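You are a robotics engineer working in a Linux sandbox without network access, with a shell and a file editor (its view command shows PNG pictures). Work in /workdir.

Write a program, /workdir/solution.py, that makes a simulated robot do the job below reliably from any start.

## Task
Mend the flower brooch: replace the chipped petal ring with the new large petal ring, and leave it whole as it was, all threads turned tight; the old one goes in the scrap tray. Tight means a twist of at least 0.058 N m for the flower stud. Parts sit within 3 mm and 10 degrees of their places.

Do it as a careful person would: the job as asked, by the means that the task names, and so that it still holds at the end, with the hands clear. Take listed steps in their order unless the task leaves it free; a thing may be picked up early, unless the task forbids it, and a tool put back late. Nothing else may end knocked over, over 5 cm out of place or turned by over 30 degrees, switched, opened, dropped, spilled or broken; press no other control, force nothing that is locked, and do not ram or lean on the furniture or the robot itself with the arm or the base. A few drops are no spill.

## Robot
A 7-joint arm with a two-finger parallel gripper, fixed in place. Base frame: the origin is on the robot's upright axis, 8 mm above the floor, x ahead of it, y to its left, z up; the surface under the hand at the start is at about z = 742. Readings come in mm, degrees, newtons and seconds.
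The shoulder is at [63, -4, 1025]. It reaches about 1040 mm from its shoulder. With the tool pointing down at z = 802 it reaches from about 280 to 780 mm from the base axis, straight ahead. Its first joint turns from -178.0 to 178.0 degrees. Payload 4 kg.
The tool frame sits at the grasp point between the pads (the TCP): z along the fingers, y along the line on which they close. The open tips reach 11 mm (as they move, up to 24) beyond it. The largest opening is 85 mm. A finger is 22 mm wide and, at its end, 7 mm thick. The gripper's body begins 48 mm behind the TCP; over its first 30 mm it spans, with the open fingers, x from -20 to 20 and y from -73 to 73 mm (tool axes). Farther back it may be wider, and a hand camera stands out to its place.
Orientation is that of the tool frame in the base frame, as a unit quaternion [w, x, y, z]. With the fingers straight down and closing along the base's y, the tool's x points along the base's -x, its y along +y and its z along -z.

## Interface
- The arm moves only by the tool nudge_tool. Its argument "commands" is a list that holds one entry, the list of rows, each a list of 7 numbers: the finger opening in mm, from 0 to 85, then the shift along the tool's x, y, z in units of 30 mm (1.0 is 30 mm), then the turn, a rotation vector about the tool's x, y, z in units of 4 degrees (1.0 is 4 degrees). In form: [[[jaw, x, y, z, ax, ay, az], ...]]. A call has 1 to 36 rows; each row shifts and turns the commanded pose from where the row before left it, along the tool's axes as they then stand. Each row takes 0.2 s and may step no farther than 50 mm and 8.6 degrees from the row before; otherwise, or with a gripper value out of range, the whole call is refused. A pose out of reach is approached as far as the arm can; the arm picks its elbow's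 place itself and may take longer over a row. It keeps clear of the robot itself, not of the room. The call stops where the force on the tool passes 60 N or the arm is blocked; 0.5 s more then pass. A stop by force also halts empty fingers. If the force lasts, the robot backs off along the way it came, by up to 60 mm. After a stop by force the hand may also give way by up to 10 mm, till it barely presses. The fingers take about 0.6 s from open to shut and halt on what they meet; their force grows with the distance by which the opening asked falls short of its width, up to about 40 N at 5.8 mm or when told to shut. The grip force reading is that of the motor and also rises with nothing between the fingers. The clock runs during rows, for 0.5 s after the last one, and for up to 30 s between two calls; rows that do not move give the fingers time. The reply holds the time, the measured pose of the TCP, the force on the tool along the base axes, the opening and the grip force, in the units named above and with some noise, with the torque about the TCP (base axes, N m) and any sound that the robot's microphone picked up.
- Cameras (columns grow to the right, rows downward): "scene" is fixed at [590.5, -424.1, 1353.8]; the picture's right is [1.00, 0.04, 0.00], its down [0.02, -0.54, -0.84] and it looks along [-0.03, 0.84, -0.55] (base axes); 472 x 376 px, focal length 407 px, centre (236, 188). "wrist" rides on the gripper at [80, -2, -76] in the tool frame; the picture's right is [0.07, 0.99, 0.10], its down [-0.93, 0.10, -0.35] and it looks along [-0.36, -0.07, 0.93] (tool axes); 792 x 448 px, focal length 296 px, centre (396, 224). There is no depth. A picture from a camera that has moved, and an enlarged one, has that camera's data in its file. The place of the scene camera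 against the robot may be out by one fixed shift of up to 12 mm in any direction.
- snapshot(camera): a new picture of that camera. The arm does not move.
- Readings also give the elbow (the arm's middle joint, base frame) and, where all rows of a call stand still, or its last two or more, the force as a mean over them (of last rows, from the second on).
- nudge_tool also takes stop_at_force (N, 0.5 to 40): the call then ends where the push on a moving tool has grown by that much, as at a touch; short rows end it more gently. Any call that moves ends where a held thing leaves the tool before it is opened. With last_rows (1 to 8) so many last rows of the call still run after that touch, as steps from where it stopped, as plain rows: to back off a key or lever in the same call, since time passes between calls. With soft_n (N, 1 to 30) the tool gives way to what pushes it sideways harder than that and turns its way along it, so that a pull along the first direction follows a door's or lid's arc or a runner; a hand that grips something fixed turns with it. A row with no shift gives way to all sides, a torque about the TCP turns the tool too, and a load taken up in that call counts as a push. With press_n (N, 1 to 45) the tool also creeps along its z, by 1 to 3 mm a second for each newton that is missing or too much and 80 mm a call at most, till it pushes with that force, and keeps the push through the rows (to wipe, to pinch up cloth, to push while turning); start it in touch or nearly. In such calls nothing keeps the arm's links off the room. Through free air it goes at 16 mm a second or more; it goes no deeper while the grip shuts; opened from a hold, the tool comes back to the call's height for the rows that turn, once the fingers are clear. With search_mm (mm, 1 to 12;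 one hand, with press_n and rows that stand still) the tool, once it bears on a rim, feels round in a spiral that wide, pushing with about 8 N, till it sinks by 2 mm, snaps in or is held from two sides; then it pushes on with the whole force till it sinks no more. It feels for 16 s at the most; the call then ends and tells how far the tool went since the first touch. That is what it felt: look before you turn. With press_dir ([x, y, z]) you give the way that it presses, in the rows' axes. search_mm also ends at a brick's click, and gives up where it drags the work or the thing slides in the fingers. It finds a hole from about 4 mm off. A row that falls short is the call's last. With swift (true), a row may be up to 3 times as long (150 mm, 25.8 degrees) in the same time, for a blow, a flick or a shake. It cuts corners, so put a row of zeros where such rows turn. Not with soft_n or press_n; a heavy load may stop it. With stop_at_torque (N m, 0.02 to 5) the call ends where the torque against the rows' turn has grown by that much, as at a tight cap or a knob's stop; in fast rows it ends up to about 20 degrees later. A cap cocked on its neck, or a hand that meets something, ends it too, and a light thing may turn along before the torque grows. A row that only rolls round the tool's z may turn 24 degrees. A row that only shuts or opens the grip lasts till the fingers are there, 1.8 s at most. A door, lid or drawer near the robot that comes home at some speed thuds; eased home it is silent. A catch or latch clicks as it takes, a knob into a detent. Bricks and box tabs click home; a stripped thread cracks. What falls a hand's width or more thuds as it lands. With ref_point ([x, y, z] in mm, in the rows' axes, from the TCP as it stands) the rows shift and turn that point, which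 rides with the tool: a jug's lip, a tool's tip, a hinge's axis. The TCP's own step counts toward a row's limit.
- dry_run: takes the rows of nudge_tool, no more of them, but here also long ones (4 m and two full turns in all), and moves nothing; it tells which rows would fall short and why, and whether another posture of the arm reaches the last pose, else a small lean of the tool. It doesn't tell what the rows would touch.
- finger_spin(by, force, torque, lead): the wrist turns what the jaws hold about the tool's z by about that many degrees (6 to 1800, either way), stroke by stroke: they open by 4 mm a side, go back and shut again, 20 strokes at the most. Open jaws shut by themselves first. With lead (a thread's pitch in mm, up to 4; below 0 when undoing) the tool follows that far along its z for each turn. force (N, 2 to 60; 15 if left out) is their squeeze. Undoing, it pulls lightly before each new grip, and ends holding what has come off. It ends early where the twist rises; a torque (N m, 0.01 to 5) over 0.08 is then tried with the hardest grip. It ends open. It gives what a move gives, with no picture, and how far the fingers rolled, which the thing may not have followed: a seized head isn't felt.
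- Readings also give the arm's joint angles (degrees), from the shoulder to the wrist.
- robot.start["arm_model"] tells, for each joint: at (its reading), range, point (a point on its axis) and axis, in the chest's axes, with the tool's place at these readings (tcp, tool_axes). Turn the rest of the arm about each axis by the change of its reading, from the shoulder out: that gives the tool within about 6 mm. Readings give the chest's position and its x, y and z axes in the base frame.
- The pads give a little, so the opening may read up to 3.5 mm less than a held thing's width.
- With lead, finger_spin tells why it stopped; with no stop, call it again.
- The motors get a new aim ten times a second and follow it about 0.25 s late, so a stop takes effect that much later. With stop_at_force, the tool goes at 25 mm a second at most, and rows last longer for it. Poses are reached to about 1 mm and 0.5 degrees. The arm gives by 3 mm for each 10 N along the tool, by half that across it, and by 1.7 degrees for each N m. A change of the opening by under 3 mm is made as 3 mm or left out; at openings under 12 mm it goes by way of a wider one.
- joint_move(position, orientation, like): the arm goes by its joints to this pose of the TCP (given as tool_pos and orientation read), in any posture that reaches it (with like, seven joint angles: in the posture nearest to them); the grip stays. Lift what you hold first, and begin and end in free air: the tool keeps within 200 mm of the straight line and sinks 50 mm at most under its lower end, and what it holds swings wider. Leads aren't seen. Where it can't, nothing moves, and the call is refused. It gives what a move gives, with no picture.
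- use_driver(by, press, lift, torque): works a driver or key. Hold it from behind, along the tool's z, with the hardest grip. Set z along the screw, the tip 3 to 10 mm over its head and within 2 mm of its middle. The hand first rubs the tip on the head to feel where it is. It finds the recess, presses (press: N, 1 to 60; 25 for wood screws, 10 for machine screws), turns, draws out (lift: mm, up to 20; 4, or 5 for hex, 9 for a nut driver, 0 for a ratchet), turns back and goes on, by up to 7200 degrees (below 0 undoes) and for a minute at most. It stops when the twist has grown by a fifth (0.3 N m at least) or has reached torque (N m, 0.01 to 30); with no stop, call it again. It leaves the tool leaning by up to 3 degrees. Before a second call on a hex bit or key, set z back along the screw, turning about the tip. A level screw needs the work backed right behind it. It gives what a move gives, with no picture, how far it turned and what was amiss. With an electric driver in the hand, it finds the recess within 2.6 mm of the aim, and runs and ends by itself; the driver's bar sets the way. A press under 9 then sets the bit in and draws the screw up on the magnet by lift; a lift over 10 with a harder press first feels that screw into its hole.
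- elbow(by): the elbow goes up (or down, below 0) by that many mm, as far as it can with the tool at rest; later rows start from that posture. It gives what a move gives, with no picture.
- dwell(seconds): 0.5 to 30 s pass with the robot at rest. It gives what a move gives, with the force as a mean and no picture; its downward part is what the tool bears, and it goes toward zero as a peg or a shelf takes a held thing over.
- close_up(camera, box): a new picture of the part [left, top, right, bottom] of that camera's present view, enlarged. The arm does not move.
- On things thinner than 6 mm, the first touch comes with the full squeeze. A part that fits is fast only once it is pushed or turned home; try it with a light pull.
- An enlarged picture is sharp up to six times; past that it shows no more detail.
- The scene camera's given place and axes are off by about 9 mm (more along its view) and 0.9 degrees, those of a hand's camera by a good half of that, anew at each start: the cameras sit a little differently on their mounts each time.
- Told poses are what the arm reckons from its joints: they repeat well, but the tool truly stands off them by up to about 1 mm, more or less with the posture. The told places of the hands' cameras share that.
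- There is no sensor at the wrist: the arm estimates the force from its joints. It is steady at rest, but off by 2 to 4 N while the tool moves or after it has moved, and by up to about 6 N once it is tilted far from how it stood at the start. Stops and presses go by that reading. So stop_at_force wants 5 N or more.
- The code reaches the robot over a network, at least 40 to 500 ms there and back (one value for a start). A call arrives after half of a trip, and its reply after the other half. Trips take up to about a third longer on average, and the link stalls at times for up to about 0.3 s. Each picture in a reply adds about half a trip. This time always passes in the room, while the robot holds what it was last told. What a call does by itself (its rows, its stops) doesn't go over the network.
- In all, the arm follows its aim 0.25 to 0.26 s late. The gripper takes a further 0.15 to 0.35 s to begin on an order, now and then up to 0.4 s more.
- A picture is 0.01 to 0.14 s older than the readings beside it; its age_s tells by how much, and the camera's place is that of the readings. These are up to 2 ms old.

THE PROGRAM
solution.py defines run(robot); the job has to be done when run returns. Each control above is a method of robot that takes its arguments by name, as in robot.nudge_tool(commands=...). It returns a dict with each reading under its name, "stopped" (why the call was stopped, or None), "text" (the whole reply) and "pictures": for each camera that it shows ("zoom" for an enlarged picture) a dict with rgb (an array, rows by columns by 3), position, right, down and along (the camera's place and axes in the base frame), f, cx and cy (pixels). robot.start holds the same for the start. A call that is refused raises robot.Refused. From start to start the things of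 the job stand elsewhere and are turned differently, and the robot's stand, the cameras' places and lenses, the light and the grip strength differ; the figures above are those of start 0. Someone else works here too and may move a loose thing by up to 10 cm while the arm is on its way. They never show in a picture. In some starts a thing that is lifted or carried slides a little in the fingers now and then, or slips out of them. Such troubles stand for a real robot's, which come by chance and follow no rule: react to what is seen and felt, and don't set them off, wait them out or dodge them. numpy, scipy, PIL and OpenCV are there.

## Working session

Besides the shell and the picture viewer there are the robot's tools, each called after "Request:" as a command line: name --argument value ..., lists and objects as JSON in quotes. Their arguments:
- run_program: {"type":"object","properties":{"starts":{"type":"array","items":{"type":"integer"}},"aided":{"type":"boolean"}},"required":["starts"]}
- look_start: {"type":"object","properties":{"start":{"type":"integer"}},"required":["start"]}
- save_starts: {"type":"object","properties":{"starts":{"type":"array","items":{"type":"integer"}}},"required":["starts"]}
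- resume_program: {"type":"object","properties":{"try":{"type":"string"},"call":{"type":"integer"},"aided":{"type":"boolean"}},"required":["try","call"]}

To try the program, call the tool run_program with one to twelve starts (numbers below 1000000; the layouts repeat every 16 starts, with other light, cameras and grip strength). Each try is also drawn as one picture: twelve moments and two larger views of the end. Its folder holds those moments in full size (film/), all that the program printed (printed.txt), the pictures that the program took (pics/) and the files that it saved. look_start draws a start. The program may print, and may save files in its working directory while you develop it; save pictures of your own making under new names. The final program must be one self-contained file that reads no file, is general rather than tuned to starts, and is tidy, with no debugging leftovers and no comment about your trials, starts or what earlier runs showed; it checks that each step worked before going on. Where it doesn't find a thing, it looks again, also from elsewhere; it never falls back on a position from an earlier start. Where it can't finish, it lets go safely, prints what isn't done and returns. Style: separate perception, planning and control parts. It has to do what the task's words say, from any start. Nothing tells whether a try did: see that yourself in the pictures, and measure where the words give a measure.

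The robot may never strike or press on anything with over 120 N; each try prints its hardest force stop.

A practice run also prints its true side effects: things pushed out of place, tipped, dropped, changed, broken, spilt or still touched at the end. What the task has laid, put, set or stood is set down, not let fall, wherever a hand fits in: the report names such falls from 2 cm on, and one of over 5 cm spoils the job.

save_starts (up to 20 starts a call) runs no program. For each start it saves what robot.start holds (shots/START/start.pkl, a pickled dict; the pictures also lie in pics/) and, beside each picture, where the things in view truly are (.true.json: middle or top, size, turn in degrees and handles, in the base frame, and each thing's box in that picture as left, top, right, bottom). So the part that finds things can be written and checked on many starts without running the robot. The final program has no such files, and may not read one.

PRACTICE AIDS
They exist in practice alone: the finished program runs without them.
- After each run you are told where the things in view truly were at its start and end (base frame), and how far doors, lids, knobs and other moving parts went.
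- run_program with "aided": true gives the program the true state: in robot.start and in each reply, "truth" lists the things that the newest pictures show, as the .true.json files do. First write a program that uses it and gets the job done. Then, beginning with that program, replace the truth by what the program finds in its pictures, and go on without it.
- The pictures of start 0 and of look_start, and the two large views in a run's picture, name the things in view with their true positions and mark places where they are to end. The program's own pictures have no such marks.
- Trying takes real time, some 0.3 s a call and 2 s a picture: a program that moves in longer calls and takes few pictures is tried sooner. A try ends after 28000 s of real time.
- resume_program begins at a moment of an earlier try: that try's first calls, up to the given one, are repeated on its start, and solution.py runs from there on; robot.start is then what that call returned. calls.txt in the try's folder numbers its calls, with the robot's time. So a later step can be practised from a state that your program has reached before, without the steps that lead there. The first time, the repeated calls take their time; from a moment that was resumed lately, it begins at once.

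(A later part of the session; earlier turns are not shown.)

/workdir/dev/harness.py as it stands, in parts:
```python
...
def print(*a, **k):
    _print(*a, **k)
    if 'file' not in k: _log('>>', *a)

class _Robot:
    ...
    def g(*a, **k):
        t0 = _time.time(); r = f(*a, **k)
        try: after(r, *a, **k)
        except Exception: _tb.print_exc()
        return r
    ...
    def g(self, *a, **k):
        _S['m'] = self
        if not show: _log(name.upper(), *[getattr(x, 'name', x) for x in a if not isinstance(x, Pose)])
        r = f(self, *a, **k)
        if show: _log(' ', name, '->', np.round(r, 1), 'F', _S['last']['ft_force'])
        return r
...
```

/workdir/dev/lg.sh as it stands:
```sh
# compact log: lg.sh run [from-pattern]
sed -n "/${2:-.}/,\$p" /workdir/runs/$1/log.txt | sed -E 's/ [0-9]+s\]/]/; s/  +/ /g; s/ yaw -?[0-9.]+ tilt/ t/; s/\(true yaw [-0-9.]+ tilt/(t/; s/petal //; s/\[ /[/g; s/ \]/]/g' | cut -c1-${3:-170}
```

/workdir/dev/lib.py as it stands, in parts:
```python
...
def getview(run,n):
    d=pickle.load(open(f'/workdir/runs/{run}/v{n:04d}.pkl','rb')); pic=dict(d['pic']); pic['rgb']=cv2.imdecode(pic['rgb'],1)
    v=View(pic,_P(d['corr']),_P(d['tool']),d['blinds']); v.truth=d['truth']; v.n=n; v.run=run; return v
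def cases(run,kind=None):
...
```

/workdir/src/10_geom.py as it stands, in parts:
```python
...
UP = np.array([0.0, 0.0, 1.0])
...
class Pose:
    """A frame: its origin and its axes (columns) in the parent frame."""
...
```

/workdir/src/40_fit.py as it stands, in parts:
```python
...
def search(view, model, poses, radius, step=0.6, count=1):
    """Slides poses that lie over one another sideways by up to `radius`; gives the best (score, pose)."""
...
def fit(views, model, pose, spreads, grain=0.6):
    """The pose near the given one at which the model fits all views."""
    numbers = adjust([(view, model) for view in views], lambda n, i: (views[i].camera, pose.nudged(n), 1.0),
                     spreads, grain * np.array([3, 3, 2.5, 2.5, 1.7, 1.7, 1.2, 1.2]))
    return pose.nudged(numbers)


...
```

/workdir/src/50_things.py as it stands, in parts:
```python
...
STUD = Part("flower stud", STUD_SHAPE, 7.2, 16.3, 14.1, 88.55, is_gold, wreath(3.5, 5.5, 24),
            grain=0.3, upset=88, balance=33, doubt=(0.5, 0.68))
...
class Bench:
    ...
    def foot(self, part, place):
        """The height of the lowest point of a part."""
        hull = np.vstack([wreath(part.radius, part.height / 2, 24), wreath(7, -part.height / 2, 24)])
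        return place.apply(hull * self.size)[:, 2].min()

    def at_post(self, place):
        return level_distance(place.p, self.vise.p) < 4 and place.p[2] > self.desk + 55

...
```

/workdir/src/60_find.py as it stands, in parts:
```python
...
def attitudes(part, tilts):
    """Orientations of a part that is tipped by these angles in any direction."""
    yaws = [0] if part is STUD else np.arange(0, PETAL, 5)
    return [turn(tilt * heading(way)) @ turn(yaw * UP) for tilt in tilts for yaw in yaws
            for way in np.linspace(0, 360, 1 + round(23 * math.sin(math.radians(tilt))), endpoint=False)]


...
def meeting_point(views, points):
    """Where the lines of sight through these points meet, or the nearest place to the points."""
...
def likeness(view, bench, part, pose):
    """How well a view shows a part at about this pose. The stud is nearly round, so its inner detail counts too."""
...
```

```bash
cd /workdir && ls runs/034_start1 | grep -v "^v0"; grep -n "FLIP" runs/034_start*/log.txt | cut -c1-150;  sh dev/lg.sh 034_start1 'TAKE_UP small' 200 | head -30
```

```text
calls.txt
cases.pkl
film
film.png
log.txt
pics
printed.txt
solution.py
trace.txt
[78] TAKE_UP small ring
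[80] >> Trying again: the small ring is not in the fingers.
[80] RECOVER
[84] meas small [84] None None TRUE [496.0, 309.0, 868.0] t 57
[84] HUNT small ring [501.3 262.5 835.7]
[87] spot small 87 220 ['0.55 [509.9 326.7 761.7] 0'] TRUE [508.0, 327.0, 764.0] t 23
[92] meas small [87] [508.5 325.5 763.5] t 22.3 [0.88] ERR [0.5 -1.5 -0.5] yaw -3.3 (t 23)
[94] meas small [87, 94] [508.8 326. 762.2] t 22.0 [0.88, 0.94] ERR [0.8 -1. -1.8] yaw -3.2 (t 23)
[96] meas small [94, 96] [508.6 325.7 766.1] t 23.8 [0.94, 0.93] ERR [0.6 -1.3 2.1] yaw -3.5 (t 23)
[99] meas small [96, 99] [508.5 325.9 765.] t 23.7 [0.93, 0.94] ERR [0.5 -1.1 1.] yaw -3.4 (t 23)
[102] meas chipped [102] [500.8 263.2 828.2] t 0.3 [0.81] ERR [-0.2 -0.8 0.2] yaw -0.5 (t 0)
[105] meas chipped [102, 105] [500.8 263.2 828.1] t 0.8 [0.81, 0.76] ERR [-0.2 -0.8 0.1] yaw -0.5 (t 0)
[111] TAKE_UP chipped ring
[114] meas chipped [114] [500.8 261.9 859.5] t 1.0 [0.79] HELD [0.7 0.1 17.2] tilt 1.3 w 51.1 ERR [-0.2 -1.1 -0.5] yaw 0.2 (t 0)
[117] box scrap tray 117 [381.6 413. 757.9] t 0.0 ERR [-1.4 1. -11.1] yaw 0.2 (t 0)
[117] SET_DOWN [381.6 413. 761.9]
[120] meas chipped [120] [381. 412.1 797.2] t 0.8 [0.82] HELD [-0.5 0.3 16.6] tilt 0.7 w 51.1 ERR [-0. -0.9 0.2] yaw 0.0 (t 1)
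[123] feel 6 -> 0.0 calls 1 F [-0.2, 0.2, 1.1]
[126] meas chipped [126] [381.9 413. 767.3] t 0.0 [0.87] ERR [-0.1 -1. 0.3] yaw -0.1 (t 0)
[129] meas new [129] [698.3 137.6 774.4] t 3.3 [0.84] ERR [0.3 -0.4 -0.6] yaw -0.7 (t 3)
[130] box holder 130 [684.1 147.7 757.9] t 0.0 ERR [0.1 -1.3 -9.1] yaw -0.1 (t 0)
[133] meas new [129, 133] [698.3 137.5 775.1] t 2.7 [0.84, 0.89] ERR [0.3 -0.5 0.1] yaw -0.7 (t 3)
[140] TAKE_UP new ring
[143] meas new [143] [700. 136.6 806.6] t 2.9 [0.8] HELD [-0.5 -0.2 17.9] tilt 0.3 w 51.1 ERR [-0. -0.4 -0.4] yaw 0.3 (t 3)
[143] MOUNT
[149] still 149 0.97
[150] meas new [150] [500.8 261.8 869.5] t 0.4 [0.79] HELD [-0.2 -0. 17.9] tilt 0.3 w 51.1 ERR [-0.2 -0.2 -0.5] yaw -0.6 (t 1)
[156] feel 5 -> 0.0 calls 1 F [0.9, -0.6, -0.1]
[159] meas new [159] [500.9 262.2 828.1] t 0.7 [0.77] ERR [-0.1 -0.8 0.1] yaw -0.2 (t 0)
[162] meas small [162] [508.6 326.1 763.7] t 22.5 [0.92] ERR [0.6 -0.9 -0.3] yaw -3.3 (t 23)
```

```bash
cd /workdir && cat dev/tr.py; python3 dev/tr.py 034_start1 77 82; sh dev/lg.sh 034_start1 '^\[162' 200 | head -32;  sh dev/lg.sh 034_start13 'TAKE_UP small' 200 | head -30
```

```text
import sys,re,ast
d,a,b=sys.argv[1],int(sys.argv[2]),int(sys.argv[3]); every=int(sys.argv[4]) if len(sys.argv)>4 else 1
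k=0
for l in open(f'/workdir/runs/{d}/trace.txt'):
    m=re.match(r'(\d+) (\w+) (\{.*?\}) (\[.*\]) (\[.*\])$',l.strip())
    if not m: continue
    n=int(m[1])
    if not a<=n<=b or m[2] in('close_up','snapshot'): continue
    k+=1
    if k%every: continue
    try: r=ast.literal_eval(m[4])
    except Exception: print(l[:200]); continue
    kw=ast.literal_eval(m[3])
    print(n,m[2][:5],kw.get('commands',''),'F' if 'stop_at_force' in kw else '',r[1],r[2],r[4],[round(x) for x in r[6]],(r[7] or '')[:60])
77 nudge (3, 47.700031878793475)  [521.7, 235.9, 872.4] [2.6, -0.4, 2.5] 47.9 [5, 53, -2, 72, -36, 82, -46] 
78 nudge (12, 47.700031878793475) F [511.6, 249.2, 855.2] [1.6, -2.2, 3.0] 47.9 [6, 54, -2, 75, -36, 79, -45] 
79 nudge (2, 30.700031878793475)  [512.3, 248.2, 857.0] [2.4, -3.9, 7.4] 28.8 [6, 54, -2, 74, -36, 79, -45] 
80 nudge (12, 30.700031878793475)  [511.4, 249.1, 887.5] [0.8, 0.2, 3.9] 28.8 [6, 51, -2, 74, -36, 82, -47] 
81 dwell   [511.3, 249.1, 887.2] [0.8, 0.2, 4.1] 28.8 [6, 51, -2, 74, -36, 82, -47] 
82 nudge (2, 30.700031878793475)  [511.3, 249.1, 897.3] [1.1, -0.1, 1.9] 28.8 [6, 50, -2, 73, -36, 83, -48] 
[162] meas small [162] [508.6 326.1 763.7] t 22.5 [0.92] ERR [0.6 -0.9 -0.3] yaw -3.3 (t 23)
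[165] meas small [162, 165] [508.6 326. 764.3] t 23.1 [0.93, 0.93] ERR [0.6 -1. 0.3] yaw -3.3 (t 23)
[172] TAKE_UP small ring
[174] >> Trying again: the small ring is not in the fingers.
[174] RECOVER
[178] meas small [178] [508.2 326.2 763.4] t 22.6 [0.93] ERR [0.2 -0.8 -0.6] yaw -3.1 (t 23)
[181] meas small [178, 181] [508.2 326. 763.9] t 23.3 [0.93, 0.94] ERR [0.2 -1. -0.1] yaw -3.2 (t 23)
[184] meas small [184] [508.5 326. 763.8] t 22.9 [0.92] ERR [0.5 -1. -0.2] yaw -3.2 (t 23)
[187] meas small [184, 187] [508.4 325.7 764.7] t 23.8 [0.93, 0.93] ERR [0.4 -1.3 0.7] yaw -3.3 (t 23)
[196] TAKE_UP small ring
[198] >> Trying again: the small ring is not in the fingers.
[198] RECOVER
[202] meas small [202] [507.9 325.9 763.4] t 22.8 [0.93] ERR [-0.1 -0.1 -0.6] yaw -3.8 (t 23)
[205] meas small [202, 205] [507.8 325.8 763.7] t 23.4 [0.93, 0.93] ERR [-0.2 -0.2 -0.3] yaw -3.8 (t 23)
[208] meas small [208] [508. 325.7 763.9] t 23.1 [0.93] ERR [0. -0.3 -0.1] yaw -3.8 (t 23)
[211] meas small [208, 211] [508. 325.7 763.8] t 23.4 [0.92, 0.93] ERR [-0. -0.3 -0.2] yaw -3.8 (t 23)
[218] TAKE_UP small ring
[220] >> Trying again: the small ring is not in the fingers.
[220] RECOVER
[224] meas small [224] [507.3 325.9 763.4] t 23.0 [0.93] ERR [0.3 -0.1 -0.6] yaw -3.8 (t 23)
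[227] meas small [224, 227] [507.4 325.8 764.] t 23.6 [0.92, 0.93] ERR [0.4 -0.2 0.] yaw -3.9 (t 23)
[230] meas small [230] [507.5 325.7 764.] t 23.5 [0.93] ERR [0.5 -0.3 -0.] yaw -3.8 (t 23)
[233] meas small [230, 233] [507.6 325.9 763.1] t 23.1 [0.94, 0.93] ERR [0.6 -0.1 -0.9] yaw -3.8 (t 23)
[240] feel 0 -> 1.4 calls 1 F [-0.1, -0.6, 3.3]
[240] TAKE_UP small ring
[242] >> Trying again: the small ring is not in the fingers.
[242] RECOVER
[246] meas small [246] [506.4 326. 763.1] t 23.0 [0.93] ERR [0.4 -0. -0.9] yaw -3.3 (t 23)
[249] meas small [246, 249] [506.4 325.8 763.8] t 23.6 [0.93, 0.93] ERR [0.4 -0.2 -0.2] yaw -3.3 (t 23)
[252] meas small [252] [506.5 325.6 763.8] t 23.2 [0.93] ERR [0.5 -0.4 -0.2] yaw -3.3 (t 23)
[255] meas small [252, 255] [506.6 325.9 763.] t 22.7 [0.92, 0.93] ERR [0.6 -0.1 -1.] yaw -3.3 (t 23)
[263] TAKE_UP small ring
[78] TAKE_UP small ring
[80] >> Trying again: the small ring is not in the fingers.
[80] RECOVER
[84] meas small [84] [611.8 333.5 831.5] t 0.1 [0.9] ERR [-0.2 -0.5 -0.5] yaw -0.4 (t 0)
[87] meas small [84, 87] [611.9 333.5 831.6] t 0.2 [0.9, 0.89] ERR [-0.1 -0.5 -0.4] yaw -0.4 (t 0)
[90] meas small [90] [611.9 333. 831.4] t 0.1 [0.91] ERR [-0.1 -1. -0.6] yaw -0.4 (t 0)
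[93] meas small [90, 93] [611.7 333. 832.] t 0.6 [0.91, 0.87] ERR [-0.3 -1. 0.] yaw -0.3 (t 0)
[98] TAKE_UP small ring
[101] meas small [101] [612. 334.1 863.2] t 0.7 [0.87] HELD [-1.2 0.2 22.2] tilt 0.6 w 34.7 ERR [-0. 0.1 -0.8] yaw -0.4 (t 0)
[101] SET_DOWN [574. 452.7 752.8]
[105] meas small [105] [574. 452.8 786.] t 0.4 [0.88] HELD [-1.3 0.4 22.5] tilt 0.7 w 34.7 ERR [-0. 0.8 -1.] yaw 0.4 (t 1)
[108] feel 6 -> -0.1 calls 1 F [-2.8, -1.8, -0.2]
[111] meas small [111] [575.4 452.2 756.9] t 0.1 [0.94] ERR [0.4 0.2 -0.1] yaw 0.4 (t 0)
[114] meas chipped [114] [612. 333.8 823.5] t 0.2 [0.82] ERR [-0. -0.2 -0.5] yaw 0.3 (t 0)
[117] meas chipped [114, 117] [611.9 333.8 823.5] t 0.1 [0.82, 0.81] ERR [-0.1 -0.2 -0.5] yaw 0.3 (t 0)
[124] TAKE_UP chipped ring
[127] meas chipped [127] [611.7 334.3 855.6] t 0.4 [0.82] HELD [-0.6 0.1 16.3] tilt 0.5 w 51.1 ERR [-0.3 0.3 -0.4] yaw -0.0 (t 0)
[130] box scrap tray 130 [438.1 469.4 752.8] t 0.0 ERR [1.1 -0.6 -11.2] yaw -0.6 (t 0)
[130] SET_DOWN [438.1 469.4 756.8]
[133] meas chipped [133] [438. 469.2 791.2] t 0.3 [0.85] HELD [-0.8 0.3 16.8] tilt 0.2 w 51.1 ERR [0. -0.8 -0.8] yaw 0.0 (t 0)
[136] feel 6 -> 0.1 calls 1 F [-0.6, -1.0, 0.8]
[139] meas chipped [139] [438.6 469.6 762.6] t 0.1 [0.86] ERR [0.6 -0.4 -0.4] yaw 0.0 (t 0)
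[142] meas new [142] [676.3 131.4 769.4] t 9.0 [0.86] ERR [0.3 -0.6 0.4] yaw -0.3 (t 8)
[143] box holder 143 [702.9 178.9 752.8] t 0.0 ERR [-0.1 -2.1 -9.2] yaw -0.1 (t 0)
[146] meas new [142, 146] [676.2 131.4 769.6] t 7.6 [0.86, 0.84] ERR [0.2 -0.6 0.6] yaw -0.1 (t 8)
[151] TAKE_UP new ring
[154] meas new [154] [674. 128. 800.5] t 7.9 [0.84] HELD [-0. -0.2 17.8] tilt 0.4 w 51.1 ERR [0. 0. -0.5] yaw -0.2 (t 8)
[154] MOUNT
[160] still 160 0.97
[161] meas new [161] [611.9 333.5 865.3] t 0.4 [0.82] HELD [0.4 -0.1 18.1] tilt 0.3 w 51.1 ERR [-0.1 0.5 0.3] yaw -0.1 (t 0)
```

```bash
cd /workdir && python3 dev/tr.py 034_start1 170 175; python3 dev/tr.py 034_start1 195 198; grep -E "^(79|80|173|197) " runs/034_start1/trace.txt | cut -c1-200; sh dev/lg.sh 034_start1 '^\[330' 200 | head -14; python3 dev/tr.py 034_start1 345 356;  sh dev/lg.sh 034_start13 '^\[161' 200 | head -14;  python3 dev/tr.py 034_start13 186 200
```

```text
170 nudge (2, 47.700031878793475)  [516.2, 342.1, 806.0] [-2.3, 0.0, 1.0] 47.9 [47, 66, 18, 44, -6, 92, -107] 
171 nudge (2, 47.700031878793475)  [516.1, 340.8, 803.6] [0.7, -1.1, -1.7] 47.9 [47, 66, 18, 44, -6, 91, -107] 
172 nudge (9, 47.700031878793475) F [513.0, 335.8, 788.8] [-1.2, -1.4, 1.2] 47.9 [47, 66, 18, 47, -6, 88, -106] 
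173 nudge (2, 30.700031878793475)  [513.7, 334.9, 788.9] [-2.3, 0.5, -0.5] 31.0 [47, 66, 18, 47, -6, 88, -106] 
174 nudge (12, 30.700031878793475)  [518.6, 346.4, 817.6] [-0.4, -0.8, -1.7] 31.0 [47, 66, 18, 42, -6, 94, -107] 
175 dwell   [518.6, 346.5, 817.6] [-0.4, -1.0, -1.8] 31.0 [47, 66, 18, 42, -6, 94, -107] 
195 nudge (2, 47.700031878793475)  [515.7, 340.6, 803.2] [0.7, -1.1, -0.6] 47.9 [48, 66, 19, 44, -7, 92, -106] 
196 nudge (8, 47.700031878793475) F [512.4, 335.2, 789.1] [-0.1, -1.0, 1.0] 47.9 [48, 66, 19, 47, -7, 89, -106] 
197 nudge (2, 30.700031878793475)  [512.9, 335.2, 789.0] [1.1, 0.1, 1.2] 31.0 [48, 67, 19, 47, -7, 89, -106] 
198 nudge (12, 30.700031878793475)  [518.5, 346.3, 818.1] [-0.6, -0.3, -0.8] 31.0 [48, 67, 19, 41, -7, 95, -107] 
79 nudge_tool {'commands': (2, 30.700031878793475)} [348.5, [512.3, 248.2, 857.0], [2.4, -3.9, 7.4], [-0.06, -0.03, 0.04], 28.8, 5.4, [6.2, 53.8, -2.4, 74.3, -36.1, 79.0, -45.1], None] []
80 nudge_tool {'commands': (12, 30.700031878793475)} [351.8, [511.4, 249.1, 887.5], [0.8, 0.2, 3.9], [-0.4, -0.17, 0.07], 28.8, 5.5, [6.3, 51.2, -2.4, 73.5, -35.9, 81.9, -47.3], None] []
173 nudge_tool {'commands': (2, 30.700031878793475)} [546.4, [513.7, 334.9, 788.9], [-2.3, 0.5, -0.5], [0.03, -0.15, 0.25], 31.0, 0.1, [47.3, 66.3, 18.0, 47.4, -6.2, 88.4, -106.4], None] []
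197 nudge_tool {'commands': (2, 30.700031878793475)} [593.6, [512.9, 335.2, 789.0], [1.1, 0.1, 1.2], [0.06, 0.15, -0.01], 31.0, 0.1, [47.9, 66.7, 19.3, 46.9, -6.8, 89.1, -106.3], None] []
[330] TAKE_UP small ring
[332] >> Trying again: the small ring is not in the fingers.
[332] RECOVER
[336] meas small [336] [502. 326.2 763.6] t 19.4 [0.93] ERR [-0. -0.8 -0.4] yaw -1.2 (t 20)
[339] meas small [336, 339] [502.2 326.2 764.1] t 20.1 [0.93, 0.95] ERR [0.2 -0.8 0.1] yaw -1.1 (t 20)
[342] meas small [342] [502.2 326.1 764.1] t 19.8 [0.94] ERR [0.2 -0.9 0.1] yaw -1.2 (t 20)
[345] meas small [342, 345] [502.1 326.2 763.5] t 19.6 [0.93, 0.95] ERR [0.1 -0.8 -0.5] yaw -1.1 (t 20)
[355] feel 0 -> 0.3 calls 2 F [0.4, -1.1, -3.0]
[355] TAKE_UP small ring
[358] meas small [358] [497.4 341.3 790.9] t 18.6 [0.9] HELD [-1.5 0.1 25.3] tilt 10.8 w 34.9 ERR [-0.6 -0.7 -1.1] yaw -0.8 (t 19)
[358] MOUNT
[364] still 364 0.92
[365] meas small [365] [501.8 261.6 868.7] t 1.0 [0.89] HELD [-1.5 0.1 25.3] tilt 11.6 w 34.9 ERR [-0.2 -0.4 -1.3] yaw -0.2 (t 1)
[371] feel 5 -> -0.7 calls 1 F [-0.3, -0.4, 0.7]
346 nudge (3, 47.700031878793475)  [487.1, 383.7, 897.3] [0.3, -0.9, -2.4] 47.5 [65, 59, 31, 49, 0, 91, -112] 
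347 nudge (3, 47.700031878793475)  [495.8, 348.9, 897.6] [0.6, -0.5, -0.7] 47.5 [64, 56, 31, 57, 1, 86, -110] 
348 nudge (5, 47.700031878793475)  [496.0, 349.0, 805.7] [-2.3, 0.1, -2.3] 47.5 [64, 62, 30, 62, -1, 76, -112] 
349 nudge (2, 47.700031878793475)  [497.0, 348.0, 803.2] [-0.2, -0.2, -1.0] 47.5 [64, 62, 30, 62, -1, 76, -112] 
350 nudge (2, 47.700031878793475)  [497.1, 346.2, 801.8] [-0.4, 0.5, 1.0] 47.5 [64, 62, 30, 62, -1, 75, -112] 
351 nudge (2, 47.700031878793475)  [496.6, 345.1, 798.8] [-1.0, -0.4, -2.0] 47.5 [64, 62, 30, 62, -1, 75, -113] 
352 nudge (2, 47.700031878793475)  [496.7, 345.2, 799.0] [-1.1, -0.5, -1.9] 47.5 [64, 62, 30, 62, -1, 75, -113] 
353 nudge (2, 47.700031878793475)  [497.1, 345.1, 799.5] [-1.6, -3.2, 2.1] 47.5 [64, 63, 30, 62, -1, 75, -113] 
354 nudge (9, 47.700031878793475) F [499.2, 340.1, 789.5] [0.5, -1.8, -2.4] 47.5 [64, 63, 30, 63, -1, 74, -113] stopped in row 8: the force on the tool changed by as much a
355 nudge (3, 47.700031878793475) F [499.3, 337.0, 785.8] [0.4, -1.1, -3.0] 47.5 [63, 63, 30, 64, -1, 73, -112] 
356 nudge (2, 30.700031878793475)  [499.0, 337.5, 785.7] [0.8, -1.0, 0.0] 34.9 [63, 63, 30, 64, -1, 72, -112] 
[161] meas new [161] [611.9 333.5 865.3] t 0.4 [0.82] HELD [0.4 -0.1 18.1] tilt 0.3 w 51.1 ERR [-0.1 0.5 0.3] yaw -0.1 (t 0)
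[167] feel 5 -> -0.3 calls 1 F [-0.3, 0.6, 0.3]
[170] meas new [170] [611.9 334. 823.6] t 0.2 [0.8] ERR [-0.1 0. -0.4] yaw -0.2 (t 0)
[173] meas small [173] [575.9 451.5 757.8] t 0.5 [0.94] ERR [0.9 -0.5 0.8] yaw 0.5 (t 0)
[176] meas small [173, 176] None None TRUE [644.0, 479.0, 757.0] t 0
[176] meas small [173] [575.9 451.5 757.8] t 0.4 [0.93] ERR [-68.1 -27.5 0.8] yaw -0.6 (t 0)
[178] meas small [173, 178] None None TRUE [644.0, 479.0, 757.0] t 0
[178] HUNT small ring [575.4 452.2 756.9]
[187] spot small 187 220 ['0.72 [646.8 482.1 756.6] 180'] TRUE [644.0, 479.0, 757.0] t 0
[187] meas small [187] [644.8 478.5 762.4] t 178.4 [0.82] ERR [0.8 -0.5 5.4] yaw -0.5 (t 0)
[190] meas small [187, 190] [645. 478.6 761.9] t 178.2 [0.82, 0.91] ERR [1. -0.4 4.9] yaw -0.5 (t 0)
[192] meas small [190, 192] [644.8 478.3 763.7] t 179.7 [0.89, 0.91] ERR [0.8 -0.7 6.7] yaw -0.4 (t 0)
[195] meas small [192, 195] [644.7 478.7 762.8] t 179.5 [0.91, 0.85] ERR [0.7 -0.3 5.8] yaw -0.4 (t 0)
[198] vise 198 [-0.3 -0.6 0. -0.] ERR [-0.1 0.1 -45.2] yaw -0.3 (true t 0)
188 nudge (36, 58.01743318416079)  [588.3, 484.6, 1000.7] [-1.6, -1.0, -1.3] 58.0 [47, 51, 14, 36, -12, 79, -107] 
189 nudge (2, 58.01743318416079)  [587.5, 488.7, 1000.3] [-1.0, 0.5, -1.4] 58.0 [48, 52, 15, 36, -12, 79, -114] 
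191 nudge (5, 58.01743318416079)  [611.4, 508.9, 893.7] [-1.9, -0.9, -0.3] 58.0 [47, 62, 15, 33, -13, 73, -114] 
193 nudge (15, 58.01743318416079)  [637.5, 474.1, 892.2] [-1.5, 0.2, -0.6] 58.0 [41, 62, 1, 32, 2, 74, -18] 
194 nudge (4, 58.01743318416079)  [637.4, 474.2, 814.3] [-1.0, 0.2, -0.8] 58.0 [41, 67, 1, 35, 2, 68, -18] 
196 nudge (5, 58.01743318416079)  [637.3, 473.8, 892.5] [-2.7, 1.0, -1.6] 58.0 [41, 62, 1, 33, 2, 73, -18] 
197 nudge (19, 58.01743318416079)  [606.9, 382.9, 892.0] [-1.7, 1.2, -0.6] 58.0 [40, 58, 17, 41, -15, 82, -113] 
199 nudge (3, 74.70702853216724)  [611.5, 332.3, 891.4] [-0.5, 0.9, -1.8] 75.2 [37, 54, 17, 51, -14, 77, -110] 
200 nudge (2, 74.70702853216724)  [611.2, 333.4, 868.8] [-0.3, -1.3, -0.5] 75.2 [37, 55, 17, 53, -15, 74, -109] 
```

```bash
cd /workdir && sh dev/lg.sh 034_start13 '^\[198' 170 | grep -v "vise\|still" | head -44 | tail -34; n=$(grep -m1 "does not reach" runs/034_start13/log.txt | sed -E 's/\[([0-9]+).*/\1/'); python3 dev/tr.py 034_start13 $((n-10)) $((n-5))
```

```text
[226] meas small [223, 226] [644.7 478. 763.7] t 179.8 [0.9, 0.72] ERR [0.7 -1. 6.7] yaw -0.4 (t 0)
[229] ! nudge_tool None ['out of reach, approached as far as the arm can: row 4 (row 4: joint 4 at its end (1 is at the shoulder); short by 21.0 mm and 3.0 degrees)']
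[230] ! nudge_tool None ['out of reach, approached as far as the arm can: row 1 (row 1: joint 4 at its end (1 is at the shoulder); short by 15.0 mm and 2.0 degrees)']
[231] ! nudge_tool None ['out of reach, approached as far as the arm can: row 1 (row 1: joint 4 at its end (1 is at the shoulder); short by 4.0 mm and 1.0 degrees)']
[232] ! nudge_tool None ['out of reach, approached as far as the arm can: row 1 (row 1: joint 4 at its end (1 is at the shoulder); short by 4.0 mm and 1.0 degrees)']
[233] ! nudge_tool None ['out of reach, approached as far as the arm can: row 1 (row 1: joint 4 at its end (1 is at the shoulder); short by 3.0 mm and 1.0 degrees)']
[236] ! nudge_tool None ['out of reach, approached as far as the arm can: row 2 (row 2: joint 4 at its end (1 is at the shoulder); short by 4.0 mm and 1.0 degrees)']
[236] >> Trying again: the arm does not reach there.
[236] RECOVER
[240] meas small [240] [644.9 478.2 762.8] t 178.3 [0.9] ERR [0.9 -0.8 5.8] yaw -0.4 (t 0)
[243] meas small [240, 243] [644.8 478.3 763.] t 179.1 [0.91, 0.71] ERR [0.8 -0.7 6.] yaw -0.3 (t 0)
[246] ! nudge_tool None ['out of reach, approached as far as the arm can: row 4 (row 4: joint 4 at its end (1 is at the shoulder); short by 18.0 mm and 2.0 degrees)']
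[247] ! nudge_tool None ['out of reach, approached as far as the arm can: row 1 (row 1: joint 4 at its end (1 is at the shoulder); short by 14.0 mm and 2.0 degrees)']
[248] ! nudge_tool None ['out of reach, approached as far as the arm can: row 1 (row 1: joint 4 at its end (1 is at the shoulder); short by 10.0 mm and 2.0 degrees)']
[249] ! nudge_tool None ['out of reach, approached as far as the arm can: row 1 (row 1: joint 4 at its end (1 is at the shoulder); short by 3.0 mm and 1.0 degrees)']
[253] ! nudge_tool None ['out of reach, approached as far as the arm can: row 2 (row 2: joint 4 at its end (1 is at the shoulder); short by 4.0 mm and 1.0 degrees)']
[253] >> Trying again: the arm does not reach there.
[253] RECOVER
[257] meas small [257] [644.8 478.4 762.8] t 177.9 [0.91] ERR [0.8 -0.6 5.8] yaw -0.4 (t 0)
[260] meas small [257, 260] [644.8 478.4 763.1] t 179.2 [0.9, 0.73] ERR [0.8 -0.6 6.1] yaw -0.4 (t 0)
[263] ! nudge_tool None ['out of reach, approached as far as the arm can: row 4 (row 4: joint 4 at its end (1 is at the shoulder); short by 20.0 mm and 3.0 degrees)']
[264] ! nudge_tool None ['out of reach, approached as far as the arm can: row 1 (row 1: joint 4 at its end (1 is at the shoulder); short by 15.0 mm and 2.0 degrees)']
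[265] ! nudge_tool None ['out of reach, approached as far as the arm can: row 1 (row 1: joint 4 at its end (1 is at the shoulder); short by 4.0 mm and 1.0 degrees)']
[266] ! nudge_tool None ['out of reach, approached as far as the arm can: row 1 (row 1: joint 4 at its end (1 is at the shoulder); short by 4.0 mm and 1.0 degrees)']
[267] ! nudge_tool None ['out of reach, approached as far as the arm can: row 1 (row 1: joint 4 at its end (1 is at the shoulder); short by 3.0 mm and 1.0 degrees)']
[268] ! nudge_tool None ['out of reach, approached as far as the arm can: row 1 (row 1: joint 4 at its end (1 is at the shoulder); short by 3.0 mm and 1.0 degrees)']
[270] ! nudge_tool None ['out of reach, approached as far as the arm can: row 2 (row 2: joint 4 at its end (1 is at the shoulder); short by 4.0 mm and 1.0 degrees)']
[270] >> Trying again: the arm does not reach there.
[270] RECOVER
[274] meas small [274] [644.9 478.1 762.6] t 177.8 [0.91] ERR [0.9 -0.9 5.6] yaw -0.4 (t 0)
[277] meas small [274, 277] [644.8 478.1 763.1] t 179.1 [0.91, 0.71] ERR [0.8 -0.9 6.1] yaw -0.3 (t 0)
[280] ! nudge_tool None ['out of reach, approached as far as the arm can: row 4 (row 4: joint 4 at its end (1 is at the shoulder); short by 18.0 mm and 2.0 degrees)']
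[281] ! nudge_tool None ['out of reach, approached as far as the arm can: row 1 (row 1: joint 4 at its end (1 is at the shoulder); short by 14.0 mm and 2.0 degrees)']
[282] ! nudge_tool None ['out of reach, approached as far as the arm can: row 1 (row 1: joint 4 at its end (1 is at the shoulder); short by 10.0 mm and 2.0 degrees)']
227 nudge (5, 26.989981879394623)  [641.5, 470.1, 892.1] [-0.2, -0.2, -0.3] 27.2 [40, 64, 17, 29, -21, 79, -144] 
228 nudge (21, 26.989981879394623)  [660.9, 483.9, 892.8] [-0.2, 0.0, -0.9] 27.2 [40, 63, 3, 31, 0, 71, -19] 
229 nudge (5, 26.989981879394623)  [660.2, 483.2, 829.5] [-1.6, -0.2, 0.8] 27.2 [40, 80, 4, 2, -2, 90, -19] 
230 nudge (2, 26.989981879394623)  [659.1, 482.0, 823.7] [-0.8, -0.9, -0.9] 27.2 [40, 81, 5, 2, -3, 89, -19] 
231 nudge (3, 26.989981879394623)  [659.1, 482.2, 820.2] [-2.1, 0.1, 0.3] 27.2 [40, 80, 5, 5, -3, 88, -19] 
```

```bash
cd /workdir && cat > dev/t23.py <<'E'
exec(open('/workdir/dev/lib.py').read())
def hyp(views,bench,part,guess,tilts,dzs=(0,-5,5)):
    model=bench.model(part); turns=attitudes(part,tilts)
    poses = [Pose(guess.p + dz * UP, R) for dz in dzs for R in turns]
    hits = [search(view, model, poses, 14, part.grain)[0][1] for view in views]
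    pose = Pose(meeting_point(views, [hit.p for hit in hits]), hits[-1].R)
    pose = fit(views, model, pose, [3, 3, 3, 6,6,6], part.grain)
    return pose,[round(float(likeness(view, bench, part, pose)),2) for view in views]
for r in sum((runs(p) for p in sys.argv[1:]),[]):
    seen=set()
    for c in cases(r,'measure'):
        if c['part'] is STUD or len(c['views'])<2 or not c['result'] or c['part'] not in c['bench'].places: continue
        b=c['bench']; g=c['result']; key=(c['part'].name,*(g.p/8).round(),g.tilt>90)
        if key in seen or b.at_post(g): continue
        views=[getview(r,n) for n in c['views']]
        if views[-1].tool.p[2]-g.p[2]>100: continue
        seen.add(key)
        t=views[-1].truth.get({'new petal ring':'large petal ring'}.get(c['part'].name,c['part'].name),{})
        (p0,s0),(p1,s1)=hyp(views,b,c['part'],g,(0,14)),hyp(views,b,c['part'],g,(180,166))
        print(r,c['part'].name[:5],'true',t.get('tilt'),'| up',s0,'t%.0f foot %.1f'%(p0.tilt,b.foot(c['part'],p0)-b.desk),'| down',s1,'t%.0f foot %.1f'%(p1.tilt,b.foot(c['part'],p1)-b.desk))
E
python3 dev/t23.py '034*' '022_start1[0-5]*' '013_start8' '02[3-7]*'
```

```text
034_start0 new p true 0 | up [0.83, 0.85] t0 foot 9.8 | down [0.8, 0.6] t178 foot 16.6
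034_start0 new p true 0 | up [0.82, 0.84] t0 foot 10.2 | down [0.75, 0.54] t178 foot 16.7
034_start1 new p true 3 | up [0.84, 0.89] t3 foot 11.5 | down [0.84, 0.57] t173 foot 15.7
034_start1 small true 23 | up [0.46, 0.85] t17 foot -0.4 | down [0.79, 0.89] t158 foot 0.4
034_start1 small true 21 | up [0.93, 0.95] t22 foot -0.1 | down [0.8, 0.93] t159 foot 1.2
034_start12 new p true 0 | up [0.88, 0.85] t1 foot 11.7 | down [0.82, 0.59] t179 foot 19.0
034_start13 new p true 8 | up [0.86, 0.84] t8 foot 10.5 | down [0.86, 0.57] t171 foot 15.0
034_start13 small true 0 | up [0.94, 0.95] t0 foot 0.4 | down [0.91, 0.86] t179 foot 5.9
034_start13 small true 0 | up [0.93, 0.92] t0 foot 0.8 | down [0.9, 0.7] t179 foot 6.2
034_start13 new p true 18 | up [0.83, 0.84] t19 foot 1.3 | down [0.65, 0.45] t164 foot 2.2
034_start3 new p true 0 | up [0.89, 0.88] t1 foot 1.0 | down [0.84, 0.62] t179 foot 7.9
034_start3 small true 0 | up [0.94, 0.93] t1 foot 1.1 | down [0.93, 0.76] t179 foot 6.2
022_start110 new p true 0 | up [0.8, 0.85] t1 foot 11.3 | down [0.76, 0.62] t178 foot 18.0
022_start110 small true 0 | up [0.92, 0.93] t1 foot 0.6 | down [0.93, 0.77] t179 foot 6.1
022_start110 chipp true 0 | up [0.82, 0.89] t1 foot 4.4 | down [0.81, 0.67] t179 foot 11.4
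022_start121 new p true 0 | up [0.71, 0.73] t1 foot 0.3 | down [0.61, 0.45] t178 foot 7.6
022_start121 new p true 0 | up [0.69, 0.7] t1 foot -0.0 | down [0.58, 0.44] t179 foot 7.3
022_start121 small true 0 | up [0.93, 0.94] t0 foot -0.6 | down [0.94, 0.76] t179 foot 4.6
022_start121 chipp true 0 | up [0.85, 0.88] t1 foot 4.6 | down [0.85, 0.7] t178 foot 10.3
022_start138 new p true 0 | up [0.81, 0.87] t0 foot 10.1 | down [0.77, 0.58] t178 foot 17.1
022_start138 small true 0 | up [0.94, 0.94] t2 foot -1.9 | down [0.94, 0.74] t178 foot 3.4
022_start138 chipp true 0 | up [0.83, 0.9] t0 foot 3.6 | down [0.82, 0.51] t179 foot 10.9
022_start158 new p true 0 | up [0.83, 0.85] t1 foot 11.1 | down [0.78, 0.59] t178 foot 17.6
022_start158 small true 0 | up [0.93, 0.94] t1 foot 0.0 | down [0.93, 0.77] t179 foot 5.5
022_start158 chipp true 0 | up [0.84, 0.86] t1 foot 2.9 | down [0.83, 0.72] t176 foot 9.3
013_start8 new p true 0 | up [0.71, 0.8] t0 foot -1.1 | down [0.67, 0.51] t179 foot 6.9
013_start8 new p true 0 | up [0.73, 0.77] t0 foot -0.5 | down [0.69, 0.49] t179 foot 7.4
013_start8 new p true 0 | up [0.78, 0.82] t1 foot -0.1 | down [0.7, 0.57] t180 foot 8.1
013_start8 new p true 180 | up [0.65, 0.26] t16 foot -0.5 | down [0.87, 0.81] t180 foot -0.3
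023_start8 new p true 180 | up [0.66, 0.25] t16 foot -0.8 | down [0.85, 0.82] t179 foot -0.6
024_start8 new p true 180 | up [0.7, 0.22] t16 foot -0.3 | down [0.84, 0.82] t180 foot -0.3
024_start8 new p true 180 | up [0.81, 0.41] t2 foot -8.1 | down [0.84, 0.86] t179 foot -1.1
025_start8 new p true 180 | up [0.66, 0.24] t16 foot -0.6 | down [0.84, 0.8] t180 foot -0.4
025_start8 new p true 170 | up [0.74, 0.34] t0 foot -8.5 | down [0.84, 0.81] t180 foot -0.3
026_start8 new p true 180 | up [0.66, 0.25] t16 foot -0.7 | down [0.85, 0.81] t180 foot -0.5
026_start8 new p true 180 | up [0.49, 0.26] t16 foot 0.1 | down [0.83, 0.77] t180 foot 0.1
026_start8 new p true 180 | up [0.64, 0.25] t18 foot -0.9 | down [0.85, 0.79] t179 foot -0.6
026_start8 new p true 123 | up [0.8, 0.3] t1 foot -8.5 | down [0.85, 0.79] t179 foot -0.6
027_start8 new p true 180 | up [0.62, 0.25] t15 foot -0.1 | down [0.84, 0.83] t180 foot -0.1
027_start8 new p true 108 | up [0.79, 0.41] t2 foot -7.5 | down [0.84, 0.88] t179 foot -0.8
```

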